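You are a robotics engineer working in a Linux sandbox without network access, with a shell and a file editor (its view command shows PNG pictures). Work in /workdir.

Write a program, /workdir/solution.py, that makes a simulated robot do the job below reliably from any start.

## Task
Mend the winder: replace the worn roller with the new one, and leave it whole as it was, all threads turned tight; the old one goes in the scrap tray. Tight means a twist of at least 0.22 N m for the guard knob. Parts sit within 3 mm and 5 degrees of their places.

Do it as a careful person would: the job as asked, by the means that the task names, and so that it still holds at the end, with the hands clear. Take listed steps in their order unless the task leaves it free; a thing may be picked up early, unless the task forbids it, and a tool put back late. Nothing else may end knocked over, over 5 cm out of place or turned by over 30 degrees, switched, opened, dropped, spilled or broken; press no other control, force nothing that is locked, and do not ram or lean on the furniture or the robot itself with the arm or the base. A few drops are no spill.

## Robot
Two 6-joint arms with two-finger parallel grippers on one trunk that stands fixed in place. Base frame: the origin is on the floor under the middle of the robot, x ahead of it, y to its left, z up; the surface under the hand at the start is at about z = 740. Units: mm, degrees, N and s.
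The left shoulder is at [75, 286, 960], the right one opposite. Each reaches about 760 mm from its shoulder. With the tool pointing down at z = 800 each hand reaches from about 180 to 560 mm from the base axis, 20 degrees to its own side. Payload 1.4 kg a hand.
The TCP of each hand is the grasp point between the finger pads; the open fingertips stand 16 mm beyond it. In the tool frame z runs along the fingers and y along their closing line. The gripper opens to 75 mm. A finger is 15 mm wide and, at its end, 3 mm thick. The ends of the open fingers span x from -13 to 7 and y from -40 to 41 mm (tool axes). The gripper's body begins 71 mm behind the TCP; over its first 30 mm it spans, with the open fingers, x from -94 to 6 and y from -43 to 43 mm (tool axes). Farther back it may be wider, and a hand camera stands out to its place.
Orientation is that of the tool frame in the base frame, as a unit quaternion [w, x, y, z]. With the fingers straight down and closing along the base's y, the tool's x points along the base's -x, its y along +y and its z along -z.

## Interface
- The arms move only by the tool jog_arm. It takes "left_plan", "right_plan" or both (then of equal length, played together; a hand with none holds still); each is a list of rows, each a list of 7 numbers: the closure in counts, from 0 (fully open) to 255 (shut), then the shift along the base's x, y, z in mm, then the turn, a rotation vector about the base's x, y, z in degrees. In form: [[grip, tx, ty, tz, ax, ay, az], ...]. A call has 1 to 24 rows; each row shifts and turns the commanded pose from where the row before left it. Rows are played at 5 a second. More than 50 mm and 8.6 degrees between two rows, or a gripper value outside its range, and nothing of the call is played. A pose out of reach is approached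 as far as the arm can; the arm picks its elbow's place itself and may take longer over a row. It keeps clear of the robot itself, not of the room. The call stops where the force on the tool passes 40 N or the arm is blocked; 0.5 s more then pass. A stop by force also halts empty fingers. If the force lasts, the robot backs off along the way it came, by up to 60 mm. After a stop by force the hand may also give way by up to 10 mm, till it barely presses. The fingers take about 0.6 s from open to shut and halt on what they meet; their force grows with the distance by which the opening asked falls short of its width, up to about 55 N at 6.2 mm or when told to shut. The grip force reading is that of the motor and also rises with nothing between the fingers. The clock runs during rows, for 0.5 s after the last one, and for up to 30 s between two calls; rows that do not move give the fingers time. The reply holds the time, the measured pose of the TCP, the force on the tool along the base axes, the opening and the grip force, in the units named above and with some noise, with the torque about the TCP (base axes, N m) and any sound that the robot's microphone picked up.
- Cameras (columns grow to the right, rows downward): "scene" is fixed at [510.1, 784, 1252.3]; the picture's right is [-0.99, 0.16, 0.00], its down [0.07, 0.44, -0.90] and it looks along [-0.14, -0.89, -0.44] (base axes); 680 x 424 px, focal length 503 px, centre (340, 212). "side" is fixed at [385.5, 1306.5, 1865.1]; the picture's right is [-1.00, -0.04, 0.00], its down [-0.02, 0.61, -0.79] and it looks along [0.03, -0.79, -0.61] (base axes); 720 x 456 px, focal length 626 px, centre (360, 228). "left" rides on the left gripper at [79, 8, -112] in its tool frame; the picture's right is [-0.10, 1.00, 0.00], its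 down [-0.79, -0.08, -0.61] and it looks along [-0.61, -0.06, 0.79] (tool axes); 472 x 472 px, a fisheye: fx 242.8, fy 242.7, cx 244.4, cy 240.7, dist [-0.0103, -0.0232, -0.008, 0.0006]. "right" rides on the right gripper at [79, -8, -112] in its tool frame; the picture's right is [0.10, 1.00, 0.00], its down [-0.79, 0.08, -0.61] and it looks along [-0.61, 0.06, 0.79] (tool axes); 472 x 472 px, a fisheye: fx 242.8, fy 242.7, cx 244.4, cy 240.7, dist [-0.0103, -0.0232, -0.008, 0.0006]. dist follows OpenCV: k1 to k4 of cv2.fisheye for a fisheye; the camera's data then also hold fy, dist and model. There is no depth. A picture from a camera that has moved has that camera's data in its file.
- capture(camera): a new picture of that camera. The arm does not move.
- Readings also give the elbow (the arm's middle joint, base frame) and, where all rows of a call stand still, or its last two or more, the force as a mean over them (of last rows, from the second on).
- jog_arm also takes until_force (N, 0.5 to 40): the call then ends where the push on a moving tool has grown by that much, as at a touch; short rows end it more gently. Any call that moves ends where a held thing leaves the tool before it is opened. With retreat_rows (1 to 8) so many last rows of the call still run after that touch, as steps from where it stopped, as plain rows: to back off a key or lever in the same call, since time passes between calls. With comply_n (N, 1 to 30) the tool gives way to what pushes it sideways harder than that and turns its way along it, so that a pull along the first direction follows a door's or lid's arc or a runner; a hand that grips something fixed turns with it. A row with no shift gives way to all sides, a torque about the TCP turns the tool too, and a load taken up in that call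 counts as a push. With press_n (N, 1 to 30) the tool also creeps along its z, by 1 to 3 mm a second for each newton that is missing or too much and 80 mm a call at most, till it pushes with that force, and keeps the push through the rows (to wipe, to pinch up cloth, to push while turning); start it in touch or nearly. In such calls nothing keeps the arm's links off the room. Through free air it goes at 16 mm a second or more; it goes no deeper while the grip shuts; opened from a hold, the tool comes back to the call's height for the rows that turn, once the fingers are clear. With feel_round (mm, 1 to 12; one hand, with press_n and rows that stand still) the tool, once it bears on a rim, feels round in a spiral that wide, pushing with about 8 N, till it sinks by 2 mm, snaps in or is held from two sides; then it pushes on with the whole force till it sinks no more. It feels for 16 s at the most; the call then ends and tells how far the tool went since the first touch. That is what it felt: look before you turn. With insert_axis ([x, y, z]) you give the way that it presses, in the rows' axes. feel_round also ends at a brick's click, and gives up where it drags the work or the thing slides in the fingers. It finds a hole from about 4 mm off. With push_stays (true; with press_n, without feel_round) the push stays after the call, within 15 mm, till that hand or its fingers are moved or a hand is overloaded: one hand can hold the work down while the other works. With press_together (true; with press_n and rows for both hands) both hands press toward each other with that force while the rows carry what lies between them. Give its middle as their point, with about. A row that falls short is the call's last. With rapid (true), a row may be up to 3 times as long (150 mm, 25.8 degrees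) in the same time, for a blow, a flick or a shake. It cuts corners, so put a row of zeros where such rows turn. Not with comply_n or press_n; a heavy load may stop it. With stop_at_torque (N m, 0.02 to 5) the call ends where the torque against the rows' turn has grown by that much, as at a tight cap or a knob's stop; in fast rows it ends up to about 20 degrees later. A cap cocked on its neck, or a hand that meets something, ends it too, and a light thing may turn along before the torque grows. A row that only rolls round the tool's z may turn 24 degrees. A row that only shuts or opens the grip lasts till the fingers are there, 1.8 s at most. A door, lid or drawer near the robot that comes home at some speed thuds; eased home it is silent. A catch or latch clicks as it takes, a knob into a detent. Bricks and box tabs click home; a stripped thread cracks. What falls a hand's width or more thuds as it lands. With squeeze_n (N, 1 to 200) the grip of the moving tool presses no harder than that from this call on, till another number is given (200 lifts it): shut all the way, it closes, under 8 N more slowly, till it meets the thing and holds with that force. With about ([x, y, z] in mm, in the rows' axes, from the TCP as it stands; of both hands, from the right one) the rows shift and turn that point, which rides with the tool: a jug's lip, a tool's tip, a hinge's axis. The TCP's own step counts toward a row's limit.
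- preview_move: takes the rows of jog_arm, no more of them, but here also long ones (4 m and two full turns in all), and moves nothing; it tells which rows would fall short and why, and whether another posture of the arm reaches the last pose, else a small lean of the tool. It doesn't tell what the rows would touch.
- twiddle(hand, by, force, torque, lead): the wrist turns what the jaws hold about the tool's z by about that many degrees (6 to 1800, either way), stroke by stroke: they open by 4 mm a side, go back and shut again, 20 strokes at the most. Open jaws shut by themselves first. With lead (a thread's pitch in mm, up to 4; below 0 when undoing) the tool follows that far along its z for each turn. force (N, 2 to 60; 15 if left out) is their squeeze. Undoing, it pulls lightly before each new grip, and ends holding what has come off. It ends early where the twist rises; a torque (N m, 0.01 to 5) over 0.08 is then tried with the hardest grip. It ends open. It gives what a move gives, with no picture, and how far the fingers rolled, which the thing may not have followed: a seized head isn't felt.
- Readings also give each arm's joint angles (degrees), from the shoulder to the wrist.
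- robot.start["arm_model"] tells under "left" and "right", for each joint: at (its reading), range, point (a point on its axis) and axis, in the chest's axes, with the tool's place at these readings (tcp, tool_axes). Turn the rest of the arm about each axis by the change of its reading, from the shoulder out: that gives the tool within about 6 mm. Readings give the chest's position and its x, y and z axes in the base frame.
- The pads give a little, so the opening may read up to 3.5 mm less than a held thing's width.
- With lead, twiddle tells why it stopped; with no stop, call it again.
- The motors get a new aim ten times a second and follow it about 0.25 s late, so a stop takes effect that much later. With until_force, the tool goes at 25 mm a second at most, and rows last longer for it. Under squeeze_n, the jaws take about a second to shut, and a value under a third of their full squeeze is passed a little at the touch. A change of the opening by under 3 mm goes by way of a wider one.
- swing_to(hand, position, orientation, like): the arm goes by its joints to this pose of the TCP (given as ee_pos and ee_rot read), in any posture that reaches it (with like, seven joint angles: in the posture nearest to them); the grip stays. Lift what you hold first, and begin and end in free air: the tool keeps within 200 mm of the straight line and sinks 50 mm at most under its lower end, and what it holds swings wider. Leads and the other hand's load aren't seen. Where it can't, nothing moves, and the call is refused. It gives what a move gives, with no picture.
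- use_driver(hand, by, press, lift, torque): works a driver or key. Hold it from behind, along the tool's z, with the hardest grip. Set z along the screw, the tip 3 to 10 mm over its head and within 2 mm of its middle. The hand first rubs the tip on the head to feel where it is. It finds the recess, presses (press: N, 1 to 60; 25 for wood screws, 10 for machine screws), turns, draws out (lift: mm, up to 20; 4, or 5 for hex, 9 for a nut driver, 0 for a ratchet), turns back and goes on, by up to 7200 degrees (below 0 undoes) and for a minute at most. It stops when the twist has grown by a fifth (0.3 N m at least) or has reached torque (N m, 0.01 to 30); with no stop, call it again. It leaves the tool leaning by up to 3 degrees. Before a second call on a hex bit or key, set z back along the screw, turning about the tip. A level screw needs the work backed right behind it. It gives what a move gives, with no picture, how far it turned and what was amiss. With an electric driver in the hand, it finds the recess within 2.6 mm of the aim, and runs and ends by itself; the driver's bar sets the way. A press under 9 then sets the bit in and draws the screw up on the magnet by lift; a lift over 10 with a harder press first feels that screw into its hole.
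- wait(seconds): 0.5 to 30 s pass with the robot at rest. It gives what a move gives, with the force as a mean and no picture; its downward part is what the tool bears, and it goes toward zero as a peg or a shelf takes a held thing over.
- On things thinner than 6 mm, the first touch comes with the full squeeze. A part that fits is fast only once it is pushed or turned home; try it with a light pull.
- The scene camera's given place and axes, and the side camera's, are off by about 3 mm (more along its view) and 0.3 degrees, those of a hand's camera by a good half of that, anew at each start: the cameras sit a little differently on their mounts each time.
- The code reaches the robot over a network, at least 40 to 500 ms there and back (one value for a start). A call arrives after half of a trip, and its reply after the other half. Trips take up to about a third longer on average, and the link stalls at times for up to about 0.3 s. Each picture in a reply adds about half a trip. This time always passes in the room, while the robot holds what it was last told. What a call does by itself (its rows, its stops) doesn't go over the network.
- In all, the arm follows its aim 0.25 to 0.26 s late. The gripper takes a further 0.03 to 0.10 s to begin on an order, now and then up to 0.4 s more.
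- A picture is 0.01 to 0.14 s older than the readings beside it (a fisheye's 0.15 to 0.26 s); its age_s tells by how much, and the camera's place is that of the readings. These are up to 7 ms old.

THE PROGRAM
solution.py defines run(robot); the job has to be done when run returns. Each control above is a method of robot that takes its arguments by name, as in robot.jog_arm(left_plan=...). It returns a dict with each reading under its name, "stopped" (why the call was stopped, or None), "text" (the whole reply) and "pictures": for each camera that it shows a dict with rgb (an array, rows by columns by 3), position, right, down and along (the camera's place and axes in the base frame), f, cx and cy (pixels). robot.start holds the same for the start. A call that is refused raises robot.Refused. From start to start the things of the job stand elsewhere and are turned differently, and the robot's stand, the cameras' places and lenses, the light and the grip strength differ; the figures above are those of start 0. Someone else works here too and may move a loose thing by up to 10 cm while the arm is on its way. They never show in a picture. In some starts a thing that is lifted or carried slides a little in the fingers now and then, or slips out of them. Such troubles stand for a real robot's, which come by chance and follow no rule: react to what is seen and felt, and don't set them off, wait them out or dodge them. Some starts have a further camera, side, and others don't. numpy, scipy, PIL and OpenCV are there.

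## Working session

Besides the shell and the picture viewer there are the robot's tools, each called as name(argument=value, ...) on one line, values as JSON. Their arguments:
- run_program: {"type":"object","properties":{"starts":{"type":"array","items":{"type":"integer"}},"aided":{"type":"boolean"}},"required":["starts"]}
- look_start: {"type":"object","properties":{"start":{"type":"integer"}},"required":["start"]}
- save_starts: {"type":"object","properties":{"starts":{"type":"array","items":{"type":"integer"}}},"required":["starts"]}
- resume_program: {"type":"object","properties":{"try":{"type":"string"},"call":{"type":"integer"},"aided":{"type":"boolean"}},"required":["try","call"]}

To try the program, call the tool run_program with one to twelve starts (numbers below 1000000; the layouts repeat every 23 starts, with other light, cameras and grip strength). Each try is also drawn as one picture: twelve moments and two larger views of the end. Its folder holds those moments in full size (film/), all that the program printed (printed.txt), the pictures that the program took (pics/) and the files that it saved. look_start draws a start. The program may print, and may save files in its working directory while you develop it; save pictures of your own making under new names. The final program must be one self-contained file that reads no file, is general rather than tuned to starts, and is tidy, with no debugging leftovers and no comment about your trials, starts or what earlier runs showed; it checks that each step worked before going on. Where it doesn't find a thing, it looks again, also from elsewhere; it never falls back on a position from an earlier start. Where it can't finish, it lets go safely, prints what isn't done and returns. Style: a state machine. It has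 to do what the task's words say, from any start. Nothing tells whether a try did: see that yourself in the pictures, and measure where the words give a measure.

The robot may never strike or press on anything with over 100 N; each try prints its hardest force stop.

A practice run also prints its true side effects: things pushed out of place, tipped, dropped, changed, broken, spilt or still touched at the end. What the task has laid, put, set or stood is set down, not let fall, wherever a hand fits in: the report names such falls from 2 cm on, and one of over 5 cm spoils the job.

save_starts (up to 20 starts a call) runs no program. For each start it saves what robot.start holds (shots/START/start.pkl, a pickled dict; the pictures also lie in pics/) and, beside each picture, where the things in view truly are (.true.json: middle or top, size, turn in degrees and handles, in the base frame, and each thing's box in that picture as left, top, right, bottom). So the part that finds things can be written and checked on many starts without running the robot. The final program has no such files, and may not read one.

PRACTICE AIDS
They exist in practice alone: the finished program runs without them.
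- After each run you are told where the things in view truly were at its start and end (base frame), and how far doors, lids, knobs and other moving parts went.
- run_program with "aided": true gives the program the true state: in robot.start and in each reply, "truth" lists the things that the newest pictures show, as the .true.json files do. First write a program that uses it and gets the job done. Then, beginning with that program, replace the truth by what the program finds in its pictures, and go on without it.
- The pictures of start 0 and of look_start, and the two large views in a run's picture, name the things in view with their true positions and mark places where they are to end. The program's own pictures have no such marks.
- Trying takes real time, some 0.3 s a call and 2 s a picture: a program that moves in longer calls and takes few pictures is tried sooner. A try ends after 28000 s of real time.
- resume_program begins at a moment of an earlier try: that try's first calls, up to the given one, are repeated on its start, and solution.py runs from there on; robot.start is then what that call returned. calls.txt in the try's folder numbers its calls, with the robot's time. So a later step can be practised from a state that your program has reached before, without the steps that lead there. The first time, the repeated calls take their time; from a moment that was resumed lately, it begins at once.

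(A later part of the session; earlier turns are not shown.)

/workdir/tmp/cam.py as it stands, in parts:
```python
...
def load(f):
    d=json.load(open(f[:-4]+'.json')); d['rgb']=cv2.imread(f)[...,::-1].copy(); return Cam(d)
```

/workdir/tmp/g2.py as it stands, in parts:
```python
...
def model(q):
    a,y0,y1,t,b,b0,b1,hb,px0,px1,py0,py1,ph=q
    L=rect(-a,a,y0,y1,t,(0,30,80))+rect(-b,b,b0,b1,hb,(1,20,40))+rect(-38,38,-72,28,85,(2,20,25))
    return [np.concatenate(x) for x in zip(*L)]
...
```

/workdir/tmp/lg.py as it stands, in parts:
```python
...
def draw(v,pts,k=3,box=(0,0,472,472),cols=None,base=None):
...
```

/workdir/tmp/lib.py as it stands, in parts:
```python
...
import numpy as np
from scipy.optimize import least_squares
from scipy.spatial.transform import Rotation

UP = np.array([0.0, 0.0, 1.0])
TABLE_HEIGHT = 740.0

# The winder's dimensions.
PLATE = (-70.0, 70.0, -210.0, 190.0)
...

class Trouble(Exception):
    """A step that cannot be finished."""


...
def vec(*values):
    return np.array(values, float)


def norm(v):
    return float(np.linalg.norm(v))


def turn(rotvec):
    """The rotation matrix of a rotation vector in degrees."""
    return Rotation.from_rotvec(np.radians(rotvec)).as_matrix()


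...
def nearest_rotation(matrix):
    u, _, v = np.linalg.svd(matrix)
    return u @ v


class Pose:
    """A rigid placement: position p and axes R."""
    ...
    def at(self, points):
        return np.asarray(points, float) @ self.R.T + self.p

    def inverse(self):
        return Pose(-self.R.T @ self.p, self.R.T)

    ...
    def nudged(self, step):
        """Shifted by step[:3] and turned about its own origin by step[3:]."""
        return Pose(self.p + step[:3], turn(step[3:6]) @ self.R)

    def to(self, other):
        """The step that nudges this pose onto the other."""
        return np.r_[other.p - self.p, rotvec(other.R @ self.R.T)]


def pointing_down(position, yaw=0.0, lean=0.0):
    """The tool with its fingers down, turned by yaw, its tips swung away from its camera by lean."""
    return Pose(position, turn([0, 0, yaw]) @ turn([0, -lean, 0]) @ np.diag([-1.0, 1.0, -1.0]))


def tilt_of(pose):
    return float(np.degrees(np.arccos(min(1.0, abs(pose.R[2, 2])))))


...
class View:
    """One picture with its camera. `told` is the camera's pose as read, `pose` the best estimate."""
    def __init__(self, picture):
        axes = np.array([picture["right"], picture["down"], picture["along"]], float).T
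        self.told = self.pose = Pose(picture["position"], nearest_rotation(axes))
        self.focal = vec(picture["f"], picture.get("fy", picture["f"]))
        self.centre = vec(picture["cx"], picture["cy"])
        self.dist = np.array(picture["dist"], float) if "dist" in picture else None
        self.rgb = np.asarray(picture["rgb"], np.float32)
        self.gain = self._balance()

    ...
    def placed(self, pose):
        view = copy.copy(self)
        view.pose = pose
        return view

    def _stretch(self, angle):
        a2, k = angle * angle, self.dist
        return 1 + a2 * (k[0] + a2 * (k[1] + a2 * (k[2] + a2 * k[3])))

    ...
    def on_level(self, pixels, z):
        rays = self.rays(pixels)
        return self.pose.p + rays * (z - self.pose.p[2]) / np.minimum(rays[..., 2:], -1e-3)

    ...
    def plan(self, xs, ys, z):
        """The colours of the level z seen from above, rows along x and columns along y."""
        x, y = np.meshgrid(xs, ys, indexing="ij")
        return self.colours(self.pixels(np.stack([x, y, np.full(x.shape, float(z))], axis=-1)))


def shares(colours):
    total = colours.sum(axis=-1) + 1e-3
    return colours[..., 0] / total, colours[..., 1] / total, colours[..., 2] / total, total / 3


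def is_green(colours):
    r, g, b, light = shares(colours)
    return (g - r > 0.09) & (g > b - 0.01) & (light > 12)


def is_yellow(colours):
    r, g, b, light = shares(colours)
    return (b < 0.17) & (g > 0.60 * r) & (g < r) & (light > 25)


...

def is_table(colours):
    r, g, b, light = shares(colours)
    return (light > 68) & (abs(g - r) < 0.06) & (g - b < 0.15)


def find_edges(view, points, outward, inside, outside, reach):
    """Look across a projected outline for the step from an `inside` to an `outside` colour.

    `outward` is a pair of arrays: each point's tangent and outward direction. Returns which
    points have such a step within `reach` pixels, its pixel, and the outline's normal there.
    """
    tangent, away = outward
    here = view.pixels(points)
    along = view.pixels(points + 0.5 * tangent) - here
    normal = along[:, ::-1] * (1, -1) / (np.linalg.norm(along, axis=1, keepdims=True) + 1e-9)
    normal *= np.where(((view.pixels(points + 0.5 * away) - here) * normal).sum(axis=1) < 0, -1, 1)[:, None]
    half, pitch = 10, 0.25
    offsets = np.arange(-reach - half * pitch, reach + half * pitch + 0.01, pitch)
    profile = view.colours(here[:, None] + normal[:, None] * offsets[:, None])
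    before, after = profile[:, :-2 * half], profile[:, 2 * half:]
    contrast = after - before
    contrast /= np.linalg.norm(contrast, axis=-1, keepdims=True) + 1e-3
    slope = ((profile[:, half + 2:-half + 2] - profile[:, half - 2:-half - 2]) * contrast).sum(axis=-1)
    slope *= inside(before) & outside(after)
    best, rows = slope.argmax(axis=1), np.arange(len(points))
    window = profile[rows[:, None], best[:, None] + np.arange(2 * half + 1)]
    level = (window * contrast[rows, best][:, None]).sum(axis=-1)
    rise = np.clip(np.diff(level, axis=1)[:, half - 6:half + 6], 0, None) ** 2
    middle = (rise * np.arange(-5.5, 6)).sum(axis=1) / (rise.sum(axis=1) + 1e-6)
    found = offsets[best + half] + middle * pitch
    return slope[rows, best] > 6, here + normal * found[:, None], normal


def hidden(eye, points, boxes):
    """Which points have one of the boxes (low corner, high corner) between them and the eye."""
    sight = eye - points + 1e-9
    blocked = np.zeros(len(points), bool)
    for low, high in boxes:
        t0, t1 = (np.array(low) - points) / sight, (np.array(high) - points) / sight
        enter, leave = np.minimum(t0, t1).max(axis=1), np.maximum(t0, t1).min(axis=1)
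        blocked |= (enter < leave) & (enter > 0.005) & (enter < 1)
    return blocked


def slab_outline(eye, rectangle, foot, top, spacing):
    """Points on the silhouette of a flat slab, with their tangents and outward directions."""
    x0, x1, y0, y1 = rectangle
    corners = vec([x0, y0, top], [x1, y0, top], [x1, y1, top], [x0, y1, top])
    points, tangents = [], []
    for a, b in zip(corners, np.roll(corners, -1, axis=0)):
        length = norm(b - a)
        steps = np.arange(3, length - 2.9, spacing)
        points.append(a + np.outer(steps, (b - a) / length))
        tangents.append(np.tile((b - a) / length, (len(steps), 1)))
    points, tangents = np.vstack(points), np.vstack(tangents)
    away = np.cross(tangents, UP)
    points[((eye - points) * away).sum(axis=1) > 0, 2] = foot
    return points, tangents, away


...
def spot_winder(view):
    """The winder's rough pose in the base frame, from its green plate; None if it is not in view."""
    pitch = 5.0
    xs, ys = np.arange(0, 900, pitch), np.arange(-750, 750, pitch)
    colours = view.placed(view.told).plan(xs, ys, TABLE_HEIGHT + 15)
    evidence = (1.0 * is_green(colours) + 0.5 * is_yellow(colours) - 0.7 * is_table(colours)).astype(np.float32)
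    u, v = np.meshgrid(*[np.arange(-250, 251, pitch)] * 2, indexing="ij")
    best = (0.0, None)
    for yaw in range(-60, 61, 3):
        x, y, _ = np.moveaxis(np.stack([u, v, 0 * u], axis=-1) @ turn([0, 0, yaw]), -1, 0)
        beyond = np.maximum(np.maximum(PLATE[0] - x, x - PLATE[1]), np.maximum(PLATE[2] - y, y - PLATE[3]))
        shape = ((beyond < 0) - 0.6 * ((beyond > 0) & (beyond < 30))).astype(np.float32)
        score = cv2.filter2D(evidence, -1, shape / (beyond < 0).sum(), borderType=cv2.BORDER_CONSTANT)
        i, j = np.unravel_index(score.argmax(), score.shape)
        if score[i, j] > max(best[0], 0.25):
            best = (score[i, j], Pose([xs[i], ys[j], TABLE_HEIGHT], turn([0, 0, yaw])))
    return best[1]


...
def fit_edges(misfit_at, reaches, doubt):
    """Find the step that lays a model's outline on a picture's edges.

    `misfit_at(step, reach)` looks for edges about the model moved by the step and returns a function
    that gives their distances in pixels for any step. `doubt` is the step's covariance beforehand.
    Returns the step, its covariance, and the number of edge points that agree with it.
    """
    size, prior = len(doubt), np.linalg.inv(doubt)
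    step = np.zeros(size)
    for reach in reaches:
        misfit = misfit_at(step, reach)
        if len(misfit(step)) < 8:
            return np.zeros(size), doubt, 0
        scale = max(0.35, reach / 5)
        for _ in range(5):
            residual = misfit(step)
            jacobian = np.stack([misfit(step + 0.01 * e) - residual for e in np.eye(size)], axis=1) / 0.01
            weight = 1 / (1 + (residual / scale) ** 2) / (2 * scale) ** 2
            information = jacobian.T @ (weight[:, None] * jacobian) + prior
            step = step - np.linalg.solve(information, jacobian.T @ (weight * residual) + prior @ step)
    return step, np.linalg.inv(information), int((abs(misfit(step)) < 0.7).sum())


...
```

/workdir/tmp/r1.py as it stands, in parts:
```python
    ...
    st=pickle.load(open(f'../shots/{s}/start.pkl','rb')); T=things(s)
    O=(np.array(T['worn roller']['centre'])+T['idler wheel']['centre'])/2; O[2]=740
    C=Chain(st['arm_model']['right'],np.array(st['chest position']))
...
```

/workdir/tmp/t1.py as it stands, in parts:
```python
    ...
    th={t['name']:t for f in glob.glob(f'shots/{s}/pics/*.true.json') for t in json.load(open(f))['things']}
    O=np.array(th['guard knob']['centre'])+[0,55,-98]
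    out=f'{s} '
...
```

```bash
cd /workdir && mkdir -p old && cp -r src old/src1 && cp tmp/dev.py old/dev1.py && python3 - <<'E'
import re
a=open('src/a_head.py').read()
a=a[:a.index("# The winder's dimensions.")]+'''# The winder's dimensions: boxes are (low corner, high corner).
PLATE_BOX = ((-70, -210, 0), (70, 190, 4))
BLOCK_BOX = ((-60, -100, 4), (60, 100, 40))
FITTINGS = (
    ((29, -166, 4), (56, -124, 71)),     # the mandrel's post
    ((-67, -150, 50), (30, -140, 60)),   # the mandrel
    ((-10, -65, 40), (10, -45, 93)),     # the knob's post and stud
    ((-27, -5, 40), (-18, 5, 87)),       # the roller's pin
    ((0, -22, 40), (45, 22, 87)),        # the idler with its collar
    ((-7, 48, 40), (7, 86, 63)),         # the wire guide
    ((-29, 105, 4), (29, 187, 88)),      # the spool
)
PIN_TOP, STUD_TOP = 87.0, 93.0
THREAD_PITCH = 1.25


'''+a[a.index("class Trouble"):]
a=a.replace("from scipy.optimize import least_squares\n","")
a=a.replace('''def tilt_of(pose):
    return float(np.degrees(np.arccos(min(1.0, abs(pose.R[2, 2])))))
''','''def standing(position, yaw=0.0):
    return Pose(position, turn([0, 0, yaw]))


def tilt_of(pose):
    return float(np.degrees(np.arccos(np.clip(pose.R[2, 2], -1, 1))))


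def yaw_of(pose):
    return float(np.degrees(np.arctan2(-pose.R[0, 1], pose.R[1, 1])))


def clearance(points, boxes):
    """The least distance from any of the points to any of the boxes; below 0 inside one."""
    boxes = np.array(boxes, float)
    beyond = np.maximum(boxes[:, 0] - points[:, None], points[:, None] - boxes[:, 1])
    return float((np.linalg.norm(np.maximum(beyond, 0), axis=2) + np.minimum(beyond.max(axis=2), 0)).min())
''')
open('src/a_head.py','w').write(a)
b=open('src/b_view.py').read()
b=b[:b.index("def slab_outline")].rstrip()+"\n\n\n"
b=b.replace('''    def _stretch(self, angle):''','''    def black_out(self, points):
        """Hide whatever lies within the outline of these points."""
        hull = cv2.convexHull(self.pixels(points).round().astype(np.int32))
        cv2.fillConvexPoly(self.rgb, hull, (0, 0, 0))
        cv2.polylines(self.rgb, [hull], True, (0, 0, 0), 5)

    def _stretch(self, angle):''')
b=b.replace('np.asarray(picture["rgb"], np.float32)','np.array(picture["rgb"], np.float32, order="C")')
b=b.replace('''def is_table(colours):''','''def is_brown(colours):
    r, g, b, light = shares(colours)
    return (light > 15) & (light < 85) & (r - g > 0.035) & (g > 0.6 * r) & (g - b < 0.085)


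def is_pale(colours):
    r, g, b, light = shares(colours)
    return (light > 90) & (abs(g - r) < 0.035) & (g - b < 0.052)


def is_seen(colours):
    return colours.sum(axis=-1) > 30


def is_table(colours):''')
b=b.replace('''def find_edges(view, points, outward, inside, outside, reach):
    """Look across a projected outline for the step from an `inside` to an `outside` colour.

    `outward` is a pair of arrays: each point's tangent and outward direction. Returns which
    points have such a step within `reach` pixels, its pixel, and the outline's normal there.
    """
    tangent, away = outward
''','''def find_edges(view, outline, inside, outside, reach):
    """Look across a projected outline for the step from an `inside` to an `outside` colour.

    The outline holds points, their tangents and their outward directions. Returns the points that
    have such a step within `reach` pixels, the steps' pixels, and the outline's normals there.
    """
    points, tangent, away = outline
''')
b=b.replace('''    return slope[rows, best] > 6, here + normal * found[:, None], normal''','''    good = slope[rows, best] > 6
    return points[good], (here + normal * found[:, None])[good], normal[good]''')
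open('src/b_view.py','w').write(b)
E
cat > src/c_winder.py <<'E'
def fit_edges(misfit_at, reaches, doubt, rough=0.35):
    """Find the step that lays a model's outline on a picture's edges.

    `misfit_at(step, reach)` looks for edges about the model moved by the step and returns a function
    that gives their distances in pixels for any step. `doubt` is the step's covariance beforehand.
    Returns the step, its covariance, and the number of edge points that agree with it.
    """
    size, prior = len(doubt), np.linalg.inv(doubt)
    step = np.zeros(size)
    for reach in reaches:
        misfit = misfit_at(step, reach)
        residual = misfit(step)
        if len(residual) < 8:
            return np.zeros(size), doubt, 0
        jacobian = np.stack([misfit(step + 0.01 * e) - residual for e in np.eye(size)], axis=1) / 0.01
        scale = max(rough, reach / 5)
        for _ in range(5):
            weight = 1 / (1 + (residual / scale) ** 2) / (2 * scale) ** 2
            information = jacobian.T @ (weight[:, None] * jacobian) + prior
            step = step - np.linalg.solve(information, jacobian.T @ (weight * residual) + prior @ step)
            residual = misfit(step)
    return step, np.linalg.inv(information), int((abs(residual) < 2 * rough).sum())


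def distances(view, points, pixels, normals):
    return ((view.pixels(points) - pixels) * normals).sum(axis=1)


# ---------------------------------------------------------------- shapes

class Wall:
    """An upright wall round a convex solid or a hole: points on its rim, and the ways that it faces."""

    def __init__(self, rim, away, foot, top):
        self.rim, self.away, self.foot, self.top = rim, away, foot, top

    @classmethod
    def round(cls, radius, foot, top, centre=(0, 0), hole=False):
        angles = np.linspace(0, 2 * np.pi, int(24 + 2 * radius), endpoint=False)
        spokes = np.c_[np.cos(angles), np.sin(angles), 0 * angles]
        return cls(vec(*centre, 0) + radius * spokes, -spokes if hole else spokes, foot, top)

    @classmethod
    def box(cls, low, high, spacing=3.0):
        corners = vec([low[0], low[1], 0], [high[0], low[1], 0], [high[0], high[1], 0], [low[0], high[1], 0])
        rim, away = [], []
        for a, b in zip(corners, np.roll(corners, -1, axis=0)):
            along = (b - a) / norm(b - a)
            steps = np.arange(3, norm(b - a) - 2.9, spacing)
            rim.append(a + np.outer(steps, along))
            away.append(np.tile(np.cross(along, UP), (len(steps), 1)))
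        return cls(np.vstack(rim), np.vstack(away), low[2], high[2])

    def outline(self, eye):
        """The wall's silhouette from the eye: points, their tangents and their outward directions."""
        facing = ((eye - self.rim) * self.away).sum(axis=1) > 0
        upper, lower = facing != (eye[2] > self.top), facing != (eye[2] < self.foot)
        away = np.vstack([self.away[upper], self.away[lower]])
        points = np.vstack([self.rim[upper] + self.top * UP, self.rim[lower] + self.foot * UP])
        return points, np.cross(UP, away), away

    def points(self):
        return np.vstack([self.rim + self.foot * UP, self.rim + self.top * UP])


class Part:
    """A loose thing. The origin of its frame lies under the place where it is gripped, level with its foot."""

    def __init__(self, name, colour, walls, seat=None, width=0.0, grip_height=0.0, is_round=True, rough=0.4):
        self.name, self.colour, self.walls = name, colour, walls
        self.seat = None if seat is None else Pose(seat)
        self.width, self.grip_height = width, grip_height
        self.is_round, self.rough = is_round, rough
        self.points = np.vstack([walls[0].points(), np.zeros(3), grip_height * UP])
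        self.middle = walls[0].points().mean(axis=0)

    def outline(self, eye):
        return [np.vstack(column) for column in zip(*(wall.outline(eye) for wall in self.walls))]

    def box(self, place):
        points = place.at(self.points)
        return points.min(axis=0), points.max(axis=0)

    def grasp(self, place, lean):
        """The tool's pose for gripping the part where it stands."""
        return place * pointing_down([0, 0, self.grip_height], lean=lean)


PLATE = Wall.box(*PLATE_BOX)
ROLLER_WALLS = [Wall.round(22, 0, 24), Wall.round(11, 24, 24, hole=True)]
GUARD_WALLS = [Wall.box((-38, -78, 0), (38, 22, 4))] + [
    Wall.round(5.5, 0, 4, centre, hole=True) for centre in ((-22.5, -6), (22.5, -6), (0, -61))]

KNOB = Part("guard knob", is_red, [Wall.round(16.3, 14, 26)], (0, -55, 85), 32.6, 21, rough=0.9)
GUARD = Part("guard", is_yellow, GUARD_WALLS, (0, 6, 81), 35.5, 23, is_round=False)
COLLAR = Part("collar", is_pale, [Wall.round(10, 0, 14)], (-22.5, 0, 67), 18.7, 19.5)
WORN_ROLLER = Part("worn roller", is_brown, ROLLER_WALLS[:1], (-22.5, 0, 43), 43.2, 21, rough=0.7)
NEW_ROLLER = Part("new roller", is_orange, ROLLER_WALLS, (-22.5, 0, 43), 43.2, 21)
TRAY = Part("scrap tray", is_red, [Wall.box((-75, -55, 0), (75, 55, 28), 5.0)], is_round=False, rough=0.7)
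TRAY_FLOOR = 4.0


# ---------------------------------------------------------------- finding things

def spot_winder(view):
    """The winder's rough pose in the base frame, from its green plate; None if it is not in view."""
    pitch = 5.0
    xs, ys = np.arange(0, 900, pitch), np.arange(-750, 750, pitch)
    colours = view.placed(view.told).plan(xs, ys, TABLE_HEIGHT + 15)
    evidence = (1.0 * is_green(colours) + 0.5 * is_yellow(colours) - 0.7 * is_table(colours)).astype(np.float32)
    grid = np.stack(np.meshgrid(*[np.arange(-250, 251, pitch)] * 2, indexing="ij"), axis=-1)
    best = (0.25, None)
    for yaw in range(-60, 61, 3):
        local = grid @ turn([0, 0, yaw])[:2, :2]
        beyond = np.maximum(PLATE_BOX[0][:2] - local, local - PLATE_BOX[1][:2]).max(axis=-1)
        shape = ((beyond < 0) - 0.6 * ((beyond > 0) & (beyond < 30))).astype(np.float32)
        score = cv2.filter2D(evidence, -1, shape / (beyond < 0).sum(), borderType=cv2.BORDER_CONSTANT)
        i, j = np.unravel_index(score.argmax(), score.shape)
        if score[i, j] > best[0]:
            best = (score[i, j], standing([xs[i], ys[j], TABLE_HEIGHT], yaw))
    return best[1]


def plate_edges(view, reach):
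    outline = PLATE.outline(view.pose.p)
    in_sight = ~hidden(view.pose.p, outline[0], (BLOCK_BOX,) + FITTINGS, 1.5)
    return find_edges(view, [column[in_sight] for column in outline], is_green, is_table, reach)


def fit_part(view, part, place, spread, reaches=(8, 4, 2, 2)):
    """Move a part's place, by about `spread` at most, onto its outline in a picture.

    Returns the better place, and the share of the outline in view that agrees with it.
    """
    def seen_from(step):
        return view.placed(place.nudged(step).inverse() * view.pose)

    def misfit_at(step, reach):
        local = seen_from(step)
        edges = find_edges(local, part.outline(local.pose.p), part.colour,
                           lambda colours: is_seen(colours) & ~part.colour(colours), reach)
        return lambda trial: distances(seen_from(trial), *edges)

    step, _, agreeing = fit_edges(misfit_at, reaches, np.diag(np.square(spread) + 1e-4), part.rough)
    local = seen_from(step)
    in_view = is_seen(local.colours(local.pixels(part.outline(local.pose.p)[0])[None]))
    return place.nudged(step), agreeing / max(in_view.sum(), 0.5 * in_view.size)


def fit_standing(view, part, place):
    return fit_part(view, part, place, vec(10, 10, 0, 0, 0, 0 if part.is_round else 10))


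def ground_under(point):
    """The height of the table, the plate or the block under a point."""
    return max([0.0] + [high[2] for low, high in (PLATE_BOX, BLOCK_BOX)
                        if low[0] < point[0] < high[0] and low[1] < point[1] < high[1]])


def patches(view, part):
    """The pixels of each patch of the part's colour."""
    mask = cv2.morphologyEx(part.colour(view.rgb * view.gain).astype(np.uint8), cv2.MORPH_OPEN, np.ones((2, 2)))
    contours, _ = cv2.findContours(mask, cv2.RETR_EXTERNAL, cv2.CHAIN_APPROX_NONE)
    return [contour[:, 0].astype(float) for contour in contours if cv2.contourArea(contour) > 40]


def guess_places(view, part):
    """The places at which the part would make one of the picture's patches of its colour."""
    size = np.sort(np.ptp(part.points[:, :2], axis=0))
    for pixels in patches(view, part):
        for level in (BLOCK_BOX[1][2], PLATE_BOX[1][2], 0.0):
            points = view.on_level(pixels, level + part.middle[2])
            centre, sides, angle = cv2.minAreaRect(points[:, :2].astype(np.float32))
            if ground_under(centre) >= level:
                break
        middle = vec(*centre, level + part.middle[2])
        sized = (np.sort(sides) > 0.6 * size).all() and (np.sort(sides) < 1.2 * size + 45).all()
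        if not sized or clearance(middle[None], [WORK_AREA]) > 0 or hidden(view.pose.p, middle[None], FITTINGS)[0]:
            continue
        for yaw in [0] if part.is_round else angle + np.arange(0, 360, 90):
            yield standing(middle, yaw) * Pose(-part.middle)


def spot_part(view, part, expected=None):
    """Where the part stands in this picture, or None."""
    if expected is not None:
        place, share = fit_standing(view, part, expected)
        if share > 0.6:
            return place
    fits = [fit_standing(view, part, place) for place in guess_places(view, part)]
    place, share = max(fits, key=lambda fit: fit[1], default=(None, 0))
    return place if share > 0.45 else None


E
python3 - <<'E'
b=open('/workdir/src/b_view.py').read()
b=b.replace('''def hidden(eye, points, boxes):
    """Which points have one of the boxes (low corner, high corner) between them and the eye."""''','''def hidden(eye, points, boxes, margin=0.0):
    """Which points have one of the boxes between them and the eye."""''')
b=b.replace("t0, t1 = (np.array(low) - points) / sight, (np.array(high) - points) / sight","t0, t1 = (vec(*low) - margin - points) / sight, (vec(*high) + margin - points) / sight")
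b=b.replace("(enter < leave) & (enter > 0.005) & (enter < 1)","(enter < leave) & (leave > 0) & (enter < 1)")
open('/workdir/src/b_view.py','w').write(b)
a=open('/workdir/src/a_head.py').read()
a=a.replace("PIN_TOP, STUD_TOP","WORK_AREA = ((-230, -620, 0), (190, 450, 100))\nPIN_TOP, STUD_TOP")
open('/workdir/src/a_head.py','w').write(a)
E
cat > src/d_arm.py <<'E'
# ---------------------------------------------------------------- the arms

JOINTS = [0, 1, 3, 4, 5, 6]
EASY_POSTURE = vec(20, 35, 80, 55, 90, 0)
FULL_OPENING = 75.0
LOCAL_DOUBT = vec(1.3, 1.3, 1.3, 0.35, 0.35, 0.2)


def grid_points(xs, ys, zs):
    return np.stack(np.meshgrid(xs, ys, zs), axis=-1).reshape(-1, 3).astype(float)


def finger_points(opening, side):
    """Points on one wedge-shaped finger, in the tool frame."""
    back, out, depth = grid_points(np.linspace(0, 1, 6), (0, 1), np.arange(0, 73, 9)).T
    thickness = np.interp(depth, (0, 36, 72), (3, 13, 34)) * (1 - 0.5 * back)
    return np.c_[5 - back * (18 + 1.1 * depth), side * (opening / 2 + out * thickness), 16 - depth]


def palm_points(opening):
    return grid_points(np.linspace(-94, 4, 6), np.linspace(-1, 1, 7) * (opening / 2 + 30), (-58, -85))


def hand_points(opening):
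    wrist = grid_points((-80, -45, -10), (-35, 0, 35), (-115, -150, -190))
    stalk = grid_points((10, 25, 40), (-12, 12), (-106,))
    camera = grid_points((62, 79, 96), (-24, 0, 24), (-96, -128))
    return np.vstack([finger_points(opening, -1), finger_points(opening, 1), palm_points(opening), wrist, stalk, camera])


def eased(count):
    """Fractions of a way that start and end slowly."""
    even = np.arange(1, count + 1) / count
    return 0.2 * even + 0.8 * even ** 2 * (3 - 2 * even)


class Chain:
    """The kinematics of one arm, in the base frame."""

    def __init__(self, model, chest):
        self.zero = np.array(model["at"], float)[JOINTS]
        self.limits = np.array(model["range"], float)[JOINTS]
        self.points = np.array(model["point"], float)[JOINTS] + chest
        axes = np.array(model["axis"], float)[JOINTS]
        self.axes = axes / np.linalg.norm(axes, axis=1, keepdims=True)
        self.tool = Pose(model["tcp"] + chest, nearest_rotation(np.array(model["tool_axes"], float).T))

    def forward(self, q):
        """The tool's pose at the joint angles q, and its Jacobian per degree."""
        link, axes, points = Pose(np.zeros(3)), [], []
        for R, axis, point in zip(turn(self.axes * (q - self.zero)[:, None]), self.axes, self.points):
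            axes.append(link.R @ axis)
            points.append(link.at(point))
            link = link * Pose(point - R @ point, R)
        tool = link * self.tool
        return tool, np.vstack([np.radians(np.cross(axes, tool.p - np.array(points))).T, np.array(axes).T])

    def pose(self, q):
        return self.forward(q)[0]

    def solve(self, pose, q):
        """The joint angles near q that give this pose, or None."""
        for _ in range(25):
            tool, jacobian = self.forward(q)
            error = tool.to(pose)
            if abs(error).max() < 0.005:
                return q
            step = np.linalg.solve(jacobian.T @ jacobian + 1e-3 * np.eye(6), jacobian.T @ error)
            q = q + step * min(1.0, 25 / abs(step).max())
        return None

    def margin(self, q):
        return float(np.minimum(q - self.limits[:, 0], self.limits[:, 1] - q).min())


class Arm:
    """One arm: where it truly is in the winder's frame, and moves that allow for its joints' friction."""

    def __init__(self, robot, hand):
        start = robot.start
        self.robot, self.hand = robot, hand
        self.chain = Chain(start["arm_model"][hand], np.array(start["chest position"], float))
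        self.mount = Pose(start[hand + "_ee_pos"], self.chain.tool.R).inverse() * View(start["pictures"][hand]).told
        self.lag, self.sag = vec(0.65, 1.6, 1.05, 0.8, 0.9, 0.9), np.zeros(6)
        self.grip = 0
        self.part = self.held = None
        self._take(start)
        self.aim = self.last_seen = self.chain.pose(self.q)
        self.refer_to(Pose(TABLE_HEIGHT * UP))

    def _take(self, reply):
        hand = self.hand
        self.reply = reply
        self.q = np.array(reply[hand + "_joint angles"], float)[JOINTS]
        tool, jacobian = self.chain.forward(self.q)
        reach = jacobian[:3]
        self.q += reach.T @ np.linalg.solve(reach @ reach.T + 4 * np.eye(3), reply[hand + "_ee_pos"] - tool.p)
        self.gap = reply[hand + "_finger_gap"]
        self.twist = reply[hand + "_moment"][2]
        return reply

    # -- readings and truth

    def refer_to(self, winder):
        """Take the winder to stand about here in the base frame, and forget what pictures have shown."""
        self.winder = winder
        self.errors = np.zeros(16)
        self.doubt = np.diag(np.r_[1, 1, 1, 4, 2, 2, 40, 40, 8, 4, LOCAL_DOUBT] ** 2)

    def base(self, errors=None):
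        """The arm's base frame as seen from the winder."""
        errors = self.errors if errors is None else errors
        return standing(errors[6:9], errors[9]) * self.winder.inverse()

    def _true_pose(self, q, errors):
        """Errors: the joints' offsets (6), the base's shift and turn (4), and a local rest (6)."""
        return (self.base(errors) * self.chain.pose(q + errors[:6])).nudged(errors[10:])

    def pose_at(self, q):
        return self._true_pose(q, self.errors)

    @property
    def pose(self):
        return self.pose_at(self.q)

    def joints_for(self, pose, near=EASY_POSTURE):
        """The joint readings at which the tool truly is at this pose, or None."""
        target = self.base().inverse() * pose.nudged(-self.errors[10:])
        q = self.chain.solve(target, near + self.errors[:6])
        return None if q is None else q - self.errors[:6]

    def margin_at(self, pose):
        """How many degrees the joints have to spare at this pose; below 0 out of reach."""
        q = self.joints_for(pose)
        return -90.0 if q is None else self.chain.margin(q) - 8

    def capture(self):
        """A new picture, with the hand itself blacked out."""
        view = View(self.robot.capture(camera=self.hand)["pictures"][self.hand])
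        view.pose = self.mount
        for side in (-1, 1):
            finger = finger_points(self.gap, side)
            view.black_out(finger[finger[:, 2] > -21])
            view.black_out(finger[finger[:, 2] < -19])
        view.black_out(np.vstack([palm_points(self.gap), grid_points((-10,), (-45, 45), (-200,))]))
        return view

    def locate(self, view):
        """Correct the readings by the plate's edges in a new picture. Returns how many edge points agree."""
        here = self.chain.pose(self.q)
        moved = self.last_seen.to(here)
        kept = 0.95 * np.exp(-norm(moved[:3]) / 200 - norm(moved[3:]) / 90)
        fading = np.r_[np.ones(10), np.full(6, kept)]
        self.last_seen = here
        self.errors = self.errors * fading
        self.doubt = self.doubt * np.outer(fading, fading)
        self.doubt[10:, 10:] += np.diag(LOCAL_DOUBT ** 2 * (1 - kept ** 2))
        pose = self.pose
        effect = np.stack([pose.to(self._true_pose(self.q, self.errors + 0.01 * e)) for e in np.eye(16)], axis=1) / 0.01
        before = effect @ self.doubt @ effect.T

        def misfit_at(step, reach):
            edges = plate_edges(view.placed(pose.nudged(step) * self.mount), reach)
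            return lambda trial: distances(view.placed(pose.nudged(trial) * self.mount), *edges)

        reaches = (22, 14, 8, 4, 2, 2) if np.trace(before[:3, :3]) > 40 else (8, 4, 2, 2)
        step, after, agreeing = fit_edges(misfit_at, reaches, before)
        if agreeing >= 40:
            gain = self.doubt @ effect.T @ np.linalg.inv(before)
            self.errors = self.errors + gain @ step
            self.errors[10:] += self.pose.to(pose.nudged(step))
            self.doubt = self.doubt - gain @ (before - after) @ gain.T
        view.pose = self.pose * self.mount
        return agreeing

    def look(self):
        view = self.capture()
        self.locate(view)
        return view

    # -- moves

    def play(self, path, **options):
        """Command a list of joint angles, one a row. Returns why the arm stopped early, or None."""
        poses = [self.chain.pose(q + self.sag) for q in path]
        longest = 3 if options.get("rapid") else 1
        while poses:
            rows = []
            while poses and len(rows) < 24:
                step = self.aim.to(poses[0])
                size = max(norm(step[:3]) / 48, norm(step[3:]) / 8.4) / longest
                if size > 1:
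                    step /= np.ceil(size)
                else:
                    poses.pop(0)
                rows.append([self.grip, *step])
                self.aim = self.aim.nudged(step)
            reply = self._take(self.robot.jog_arm(**{self.hand + "_plan": rows}, **options))
            if reply["stopped"]:
                self.rest()
                return reply["stopped"]
        return None

    def rest(self):
        """Aim at where the arm is, after a call that has left the aim unknown."""
        reply = self.reply
        position, orientation = reply[self.hand + "_ee_pos"], reply[self.hand + "_ee_rot"]
        self._take(self.robot.swing_to(hand=self.hand, position=position, orientation=orientation,
                                       like=reply[self.hand + "_joint angles"]))
        self.aim = Pose(position, Rotation.from_quat(np.roll(orientation, -1)).as_matrix())

    def follow(self, path, relax=True, **options):
        """Run through the joint angles, leading each joint by its friction."""
        path = np.array([self.q] + list(path))
        leads = self.lag * np.clip(np.diff(path, axis=0) / 0.06, -1, 1)
        rows = [path[0] + 0.8 * leads[0], *(path[1:] + leads), path[-1] + leads[-1]]
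        return self.play(rows + [path[-1]] * relax, **options)

    def through(self, poses, **options):
        path = [self.q]
        for pose in poses:
            path.append(self.joints_for(pose, path[-1]))
            if path[-1] is None or self.chain.margin(path[-1]) < 3:
                raise Trouble(f"the {self.hand} arm cannot reach {poses[-1].p.round()}")
        return self.follow(path[1:], **options)

    def line(self, pose, speed=60.0, **options):
        """Go straight to the pose."""
        start = self.pose
        step = start.to(pose)
        count = int(np.ceil(1.4 * max(norm(step[:3]) * 5 / speed, norm(step[3:]) / 7.5))) + 1
        return self.through([start.nudged(step * part) for part in eased(count)], **options)

    def swing(self, q):
        """Go through free air to these joint angles, and learn from how far short the joints stop."""
        before, step = self.q, self.pose.to(self.pose_at(q))
        count = int(np.ceil(1.4 * max(norm(step[:3]) / 30, abs(q - before).max() / 7.5))) + 1
        stopped = self.follow([before + (q - before) * part for part in eased(count)])
        if stopped:
            raise Trouble(f"the {self.hand} arm was stopped on its way: {stopped}")
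        self._learn(q, np.sign(q - before) * (abs(q - before) > 2))

    def _learn(self, wanted, ways):
        miss = np.clip(wanted - self.q, -0.6, 0.6) * abs(ways)
        self.lag = np.clip(self.lag + 0.25 * miss * ways, 0.3, 3.5)
        self.sag = np.clip(self.sag + 0.2 * miss, -2.5, 2.5)

    def trim(self, pose, within=0.7, height=2.0, lean=1.2, tries=10):
        """Close in on a pose near by with as few joints as will do. Returns whether it got there."""
        weight = 1 / vec(within, within, height, lean, lean, lean)
        for remaining in range(tries, -1, -1):
            error = self.pose.to(pose)
            there = norm(error[:2]) < within and abs(error[2]) < height and norm(error[3:]) < lean
            if there or not remaining:
                return there
            jacobian, axes = self.chain.forward(self.q)[1], self.base().R
            effects = weight[:, None] * np.vstack([axes @ jacobian[:3], axes @ jacobian[3:]])
            best = (np.inf, None)
            for choice in range(1, 64):
                used = np.array([choice >> j & 1 for j in range(6)], bool)
                step = np.zeros(6)
                step[used] = np.linalg.lstsq(effects[:, used], weight * error, rcond=None)[0]
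                scatter = np.sum((effects * 0.2 * self.lag * used) ** 2)
                cost = np.sum((weight * error - effects @ step) ** 2) + scatter
                if cost < best[0]:
                    best = (cost, step)
            self._nudge(best[1])

    def _nudge(self, step):
        start, goal, lead = self.q, self.q + step, self.lag * np.sign(step)
        self.play([start + 0.7 * lead, start + lead + 0.5 * step, goal + lead, goal + lead, goal])
        self._learn(goal, np.sign(step))

    def _work_fingers(self, grip, **options):
        self.grip = grip
        self._take(self.robot.jog_arm(**{self.hand + "_plan": [[grip, 0, 0, 0, 0, 0, 0]] * 2}, **options))

    def open(self, opening):
        self.part = self.held = None
        self._work_fingers(int(np.clip(round(255 * (1 - opening / FULL_OPENING)), 0, 255)))

    def shut(self, squeeze):
        self._work_fingers(255, squeeze_n=squeeze)


E
cat src/[a-x]_*.py > tmp/lib.py
cat > tmp/r5.py <<'E'
from lg import *
import json,glob,time
class Rob:
    def __init__(s,st): s.start=st
    def capture(s,camera): return s.start
def things(s):
    T={}
    for f in glob.glob(f'../shots/{s}/pics/*.true.json'):
        for t in json.load(open(f))['things']:
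            if 'centre' in t: T[t['name']]=t
    return T
ims=[]
for s in range(23):
    st=pickle.load(open(f'../shots/{s}/start.pkl','rb')); T=things(s)
    O=(np.array(T['worn roller']['centre'])+T['idler wheel']['centre'])/2; O[2]=740
    for h in ('right','left'):
        t0=time.time(); A=Arm(Rob(st),h); v=A.capture(); w=spot_winder(v)
        if w is None: print(s,h,'NONE'); continue
        A.refer_to(w); n=A.locate(v); t1=time.time()
        out=[]
        for part,key in ((NEW_ROLLER,'roller'),(TRAY,'scrap tray'),(KNOB,None),(GUARD,None),(COLLAR,None),(WORN_ROLLER,None)):
            p=spot_part(v,part)
            if p is not None: out.append(f"{part.name} {(p.p-(T[key]['centre']-O))[:2].round(1) if key else p.p.round()} {fit_standing(v,part,p)[1]:.2f}")
        print(s,h,n,f'{t1-t0:.2f} {time.time()-t1:.2f}',*out,sep=' | ')
        if s<4: ims.append(draw(v,[plate_edges(v,2)[1]],1))
grid(ims,4,'a.png')
E
cd tmp && python3 r5.py
```

```text
0 | right | 163 | 0.18 0.11 | new roller [-0.2  0. ] 0.99 | scrap tray [1.1 3.9] 1.00
0 | left | 185 | 0.17 0.10 | new roller [ 0.7 -2.4] 0.60 | scrap tray [ 1.9 -0.6] 0.92
1 | right | 155 | 0.17 0.10 | new roller [ 0.2 -1.6] 1.00 | scrap tray [1.7 2. ] 1.00 | guard knob [ 51. -48.  40.] 0.64
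1 | left | 144 | 0.17 0.06 | new roller [ 1.1 -4.4] 0.61
2 | right | 189 | 0.17 0.09 | new roller [-0.2  0.6] 0.94 | scrap tray [0.8 3.3] 1.00
2 | left | 167 | 0.17 0.09 | new roller [ 0.4 -1. ] 0.71 | scrap tray [1.8 0.4] 0.97
3 | right | 199 | 0.17 0.11 | scrap tray [1.  5.1] 0.94 | collar [149. 100.  -0.] 0.79
3 | left | 150 | 0.16 0.07 | scrap tray [1.7 2.5] 0.95
4 | right | 167 | 0.16 0.11 | new roller [-4.2 -1.1] 0.65 | scrap tray [1.4 0.9] 0.50 | guard knob [ 50. -53.  40.] 0.77
4 | left | 143 | 0.17 0.11 | scrap tray [1.7 2.4] 0.96 | guard knob [  76. -149.   -0.] 0.39 | collar [187. 255.   0.] 0.55
5 | right | 202 | 0.18 0.14 | new roller [-0.   0.4] 0.96 | scrap tray [1.1 5.4] 0.95 | collar [   0. -355.   -0.] 0.50
5 | left | 148 | 0.17 0.08 | new roller [ 0.7 -3.1] 0.69 | guard knob [ 44. -87.  40.] 0.95
6 | right | 166 | 0.17 0.16 | new roller [-0.3 -0.1] 0.98 | scrap tray [1.1 3.1] 0.97 | guard knob [ 53. -39.  40.] 0.62 | guard [38. 16. 40.] 0.49
6 | left | 136 | 0.17 0.06
7 | right | 203 | 0.17 0.10 | new roller [0.8 0. ] 0.98 | scrap tray [0.8 2.3] 0.90
7 | left | 166 | 0.17 0.05
8 | right | 195 | 0.17 0.12 | new roller [ 0.3 -0.7] 0.93 | scrap tray [0.8 2.9] 1.00
8 | left | 151 | 0.17 0.15 | new roller [-1.9 -0.2] 0.85 | scrap tray [1.5 1.6] 0.81 | guard knob [  42. -107.   40.] 0.76 | collar [-94. -31.  -0.] 0.55
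9 | right | 198 | 0.18 0.11 | new roller [ 0.  -0.9] 0.95 | scrap tray [0.2 1.7] 0.96 | guard knob [ 34. -43.  40.] 0.55
9 | left | 155 | 0.18 0.09 | scrap tray [ 1.6 -4.2] 0.66
10 | right | 181 | 0.17 0.19 | new roller [ 1.4 -0.5] 0.94 | scrap tray [-0.2  2.3] 0.91 | guard knob [ 40. -39.  40.] 0.71 | guard [26. 17. 40.] 0.54 | collar [ 152. -354.   -0.] 0.46
10 | left | 161 | 0.16 0.11 | new roller [  7.5 -26.4] 0.57 | scrap tray [ 0.7 -0. ] 0.90 | guard knob [  71. -138.    4.] 0.92
11 | right | 163 | 0.18 0.15 | new roller [ 2.8 -3.2] 0.80 | scrap tray [0.9 1.3] 0.95 | guard knob [ 46. -44.  40.] 0.71
11 | left | 153 | 0.18 0.06 | new roller [ 1.6 -5.9] 0.46
12 | right | 148 | 0.17 0.13 | scrap tray [1.6 0.1] 0.84 | guard knob [ 50. -43.  40.] 0.73
12 | left | 132 | 0.16 0.07 | collar [-185.  -36.    0.] 0.61
13 | right | 183 | 0.16 0.04
13 | left | 167 | 0.17 0.12 | new roller [ 1.6 -1.2] 0.68 | scrap tray [1.4 1.6] 0.84 | collar [-131.  -70.   -0.] 0.52
14 | right | 154 | 0.16 0.09 | scrap tray [1.1 1.8] 0.95 | guard knob [ 48. -52.  40.] 0.71
14 | left | 136 | 0.16 0.05
15 | right | 202 | 0.16 0.10 | new roller [-0.6  2.3] 0.95 | scrap tray [1.9 5.2] 1.00 | guard knob [ 42. -46.  40.] 0.75
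15 | left | 173 | 0.16 0.10 | new roller [ 1.6 -6. ] 0.51 | collar [-217. -215.   -0.] 0.57
16 | right | 169 | 0.16 0.11 | new roller [-0.6 -1.5] 0.94 | scrap tray [1.2 4.8] 0.97 | guard knob [ 39. -39.  40.] 0.73
16 | left | 161 | 0.16 0.11 | new roller [  0.3 -11.3] 0.94 | scrap tray [1.4 0.2] 0.86 | guard knob [  67. -139.    4.] 0.66
17 | right | 163 | 0.16 0.15 | new roller [-0.3 -2.4] 0.74 | scrap tray [2.6 6.8] 1.00 | guard knob [ 40. -48.  40.] 0.68
17 | left | 147 | 0.16 0.08 | new roller [ 2.4 -3.6] 0.86 | collar [-178.  -10.   -0.] 0.45
18 | right | 140 | 0.16 0.10 | new roller [ 0.4 -1.4] 0.98 | scrap tray [0.7 1.3] 0.99 | guard knob [ 44. -42.  40.] 0.64
18 | left | 155 | 0.17 0.07 | new roller [ 1.2 -2.8] 0.58
19 | right | 171 | 0.16 0.19 | new roller [-0.  -0.5] 0.91 | scrap tray [1.  1.9] 0.98 | guard knob [ 45. -40.  40.] 0.77 | collar [   3. -310.   -0.] 0.59
19 | left | 166 | 0.16 0.06
20 | right | 168 | 0.16 0.14 | new roller [ 1.  -0.8] 0.99 | scrap tray [0.6 2.4] 0.99 | guard knob [ 38. -41.  40.] 0.64
20 | left | 185 | 0.16 0.09 | new roller [ 0.5 -0.6] 0.60 | scrap tray [1.7 2.6] 0.97
21 | right | 195 | 0.16 0.10 | new roller [-0.4  0.3] 0.79 | scrap tray [0.2 3.9] 0.94
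21 | left | 177 | 0.16 0.11 | scrap tray [1. 1.] 0.82
22 | right | 181 | 0.16 0.13 | new roller [-0.6 -0.3] 0.79 | scrap tray [0.6 3.2] 1.00
22 | left | 179 | 0.16 0.11 | new roller [ 1. -2.] 0.79 | scrap tray [ 1.6 -0.2] 0.71 | guard knob [  63. -135.    4.] 0.63
```

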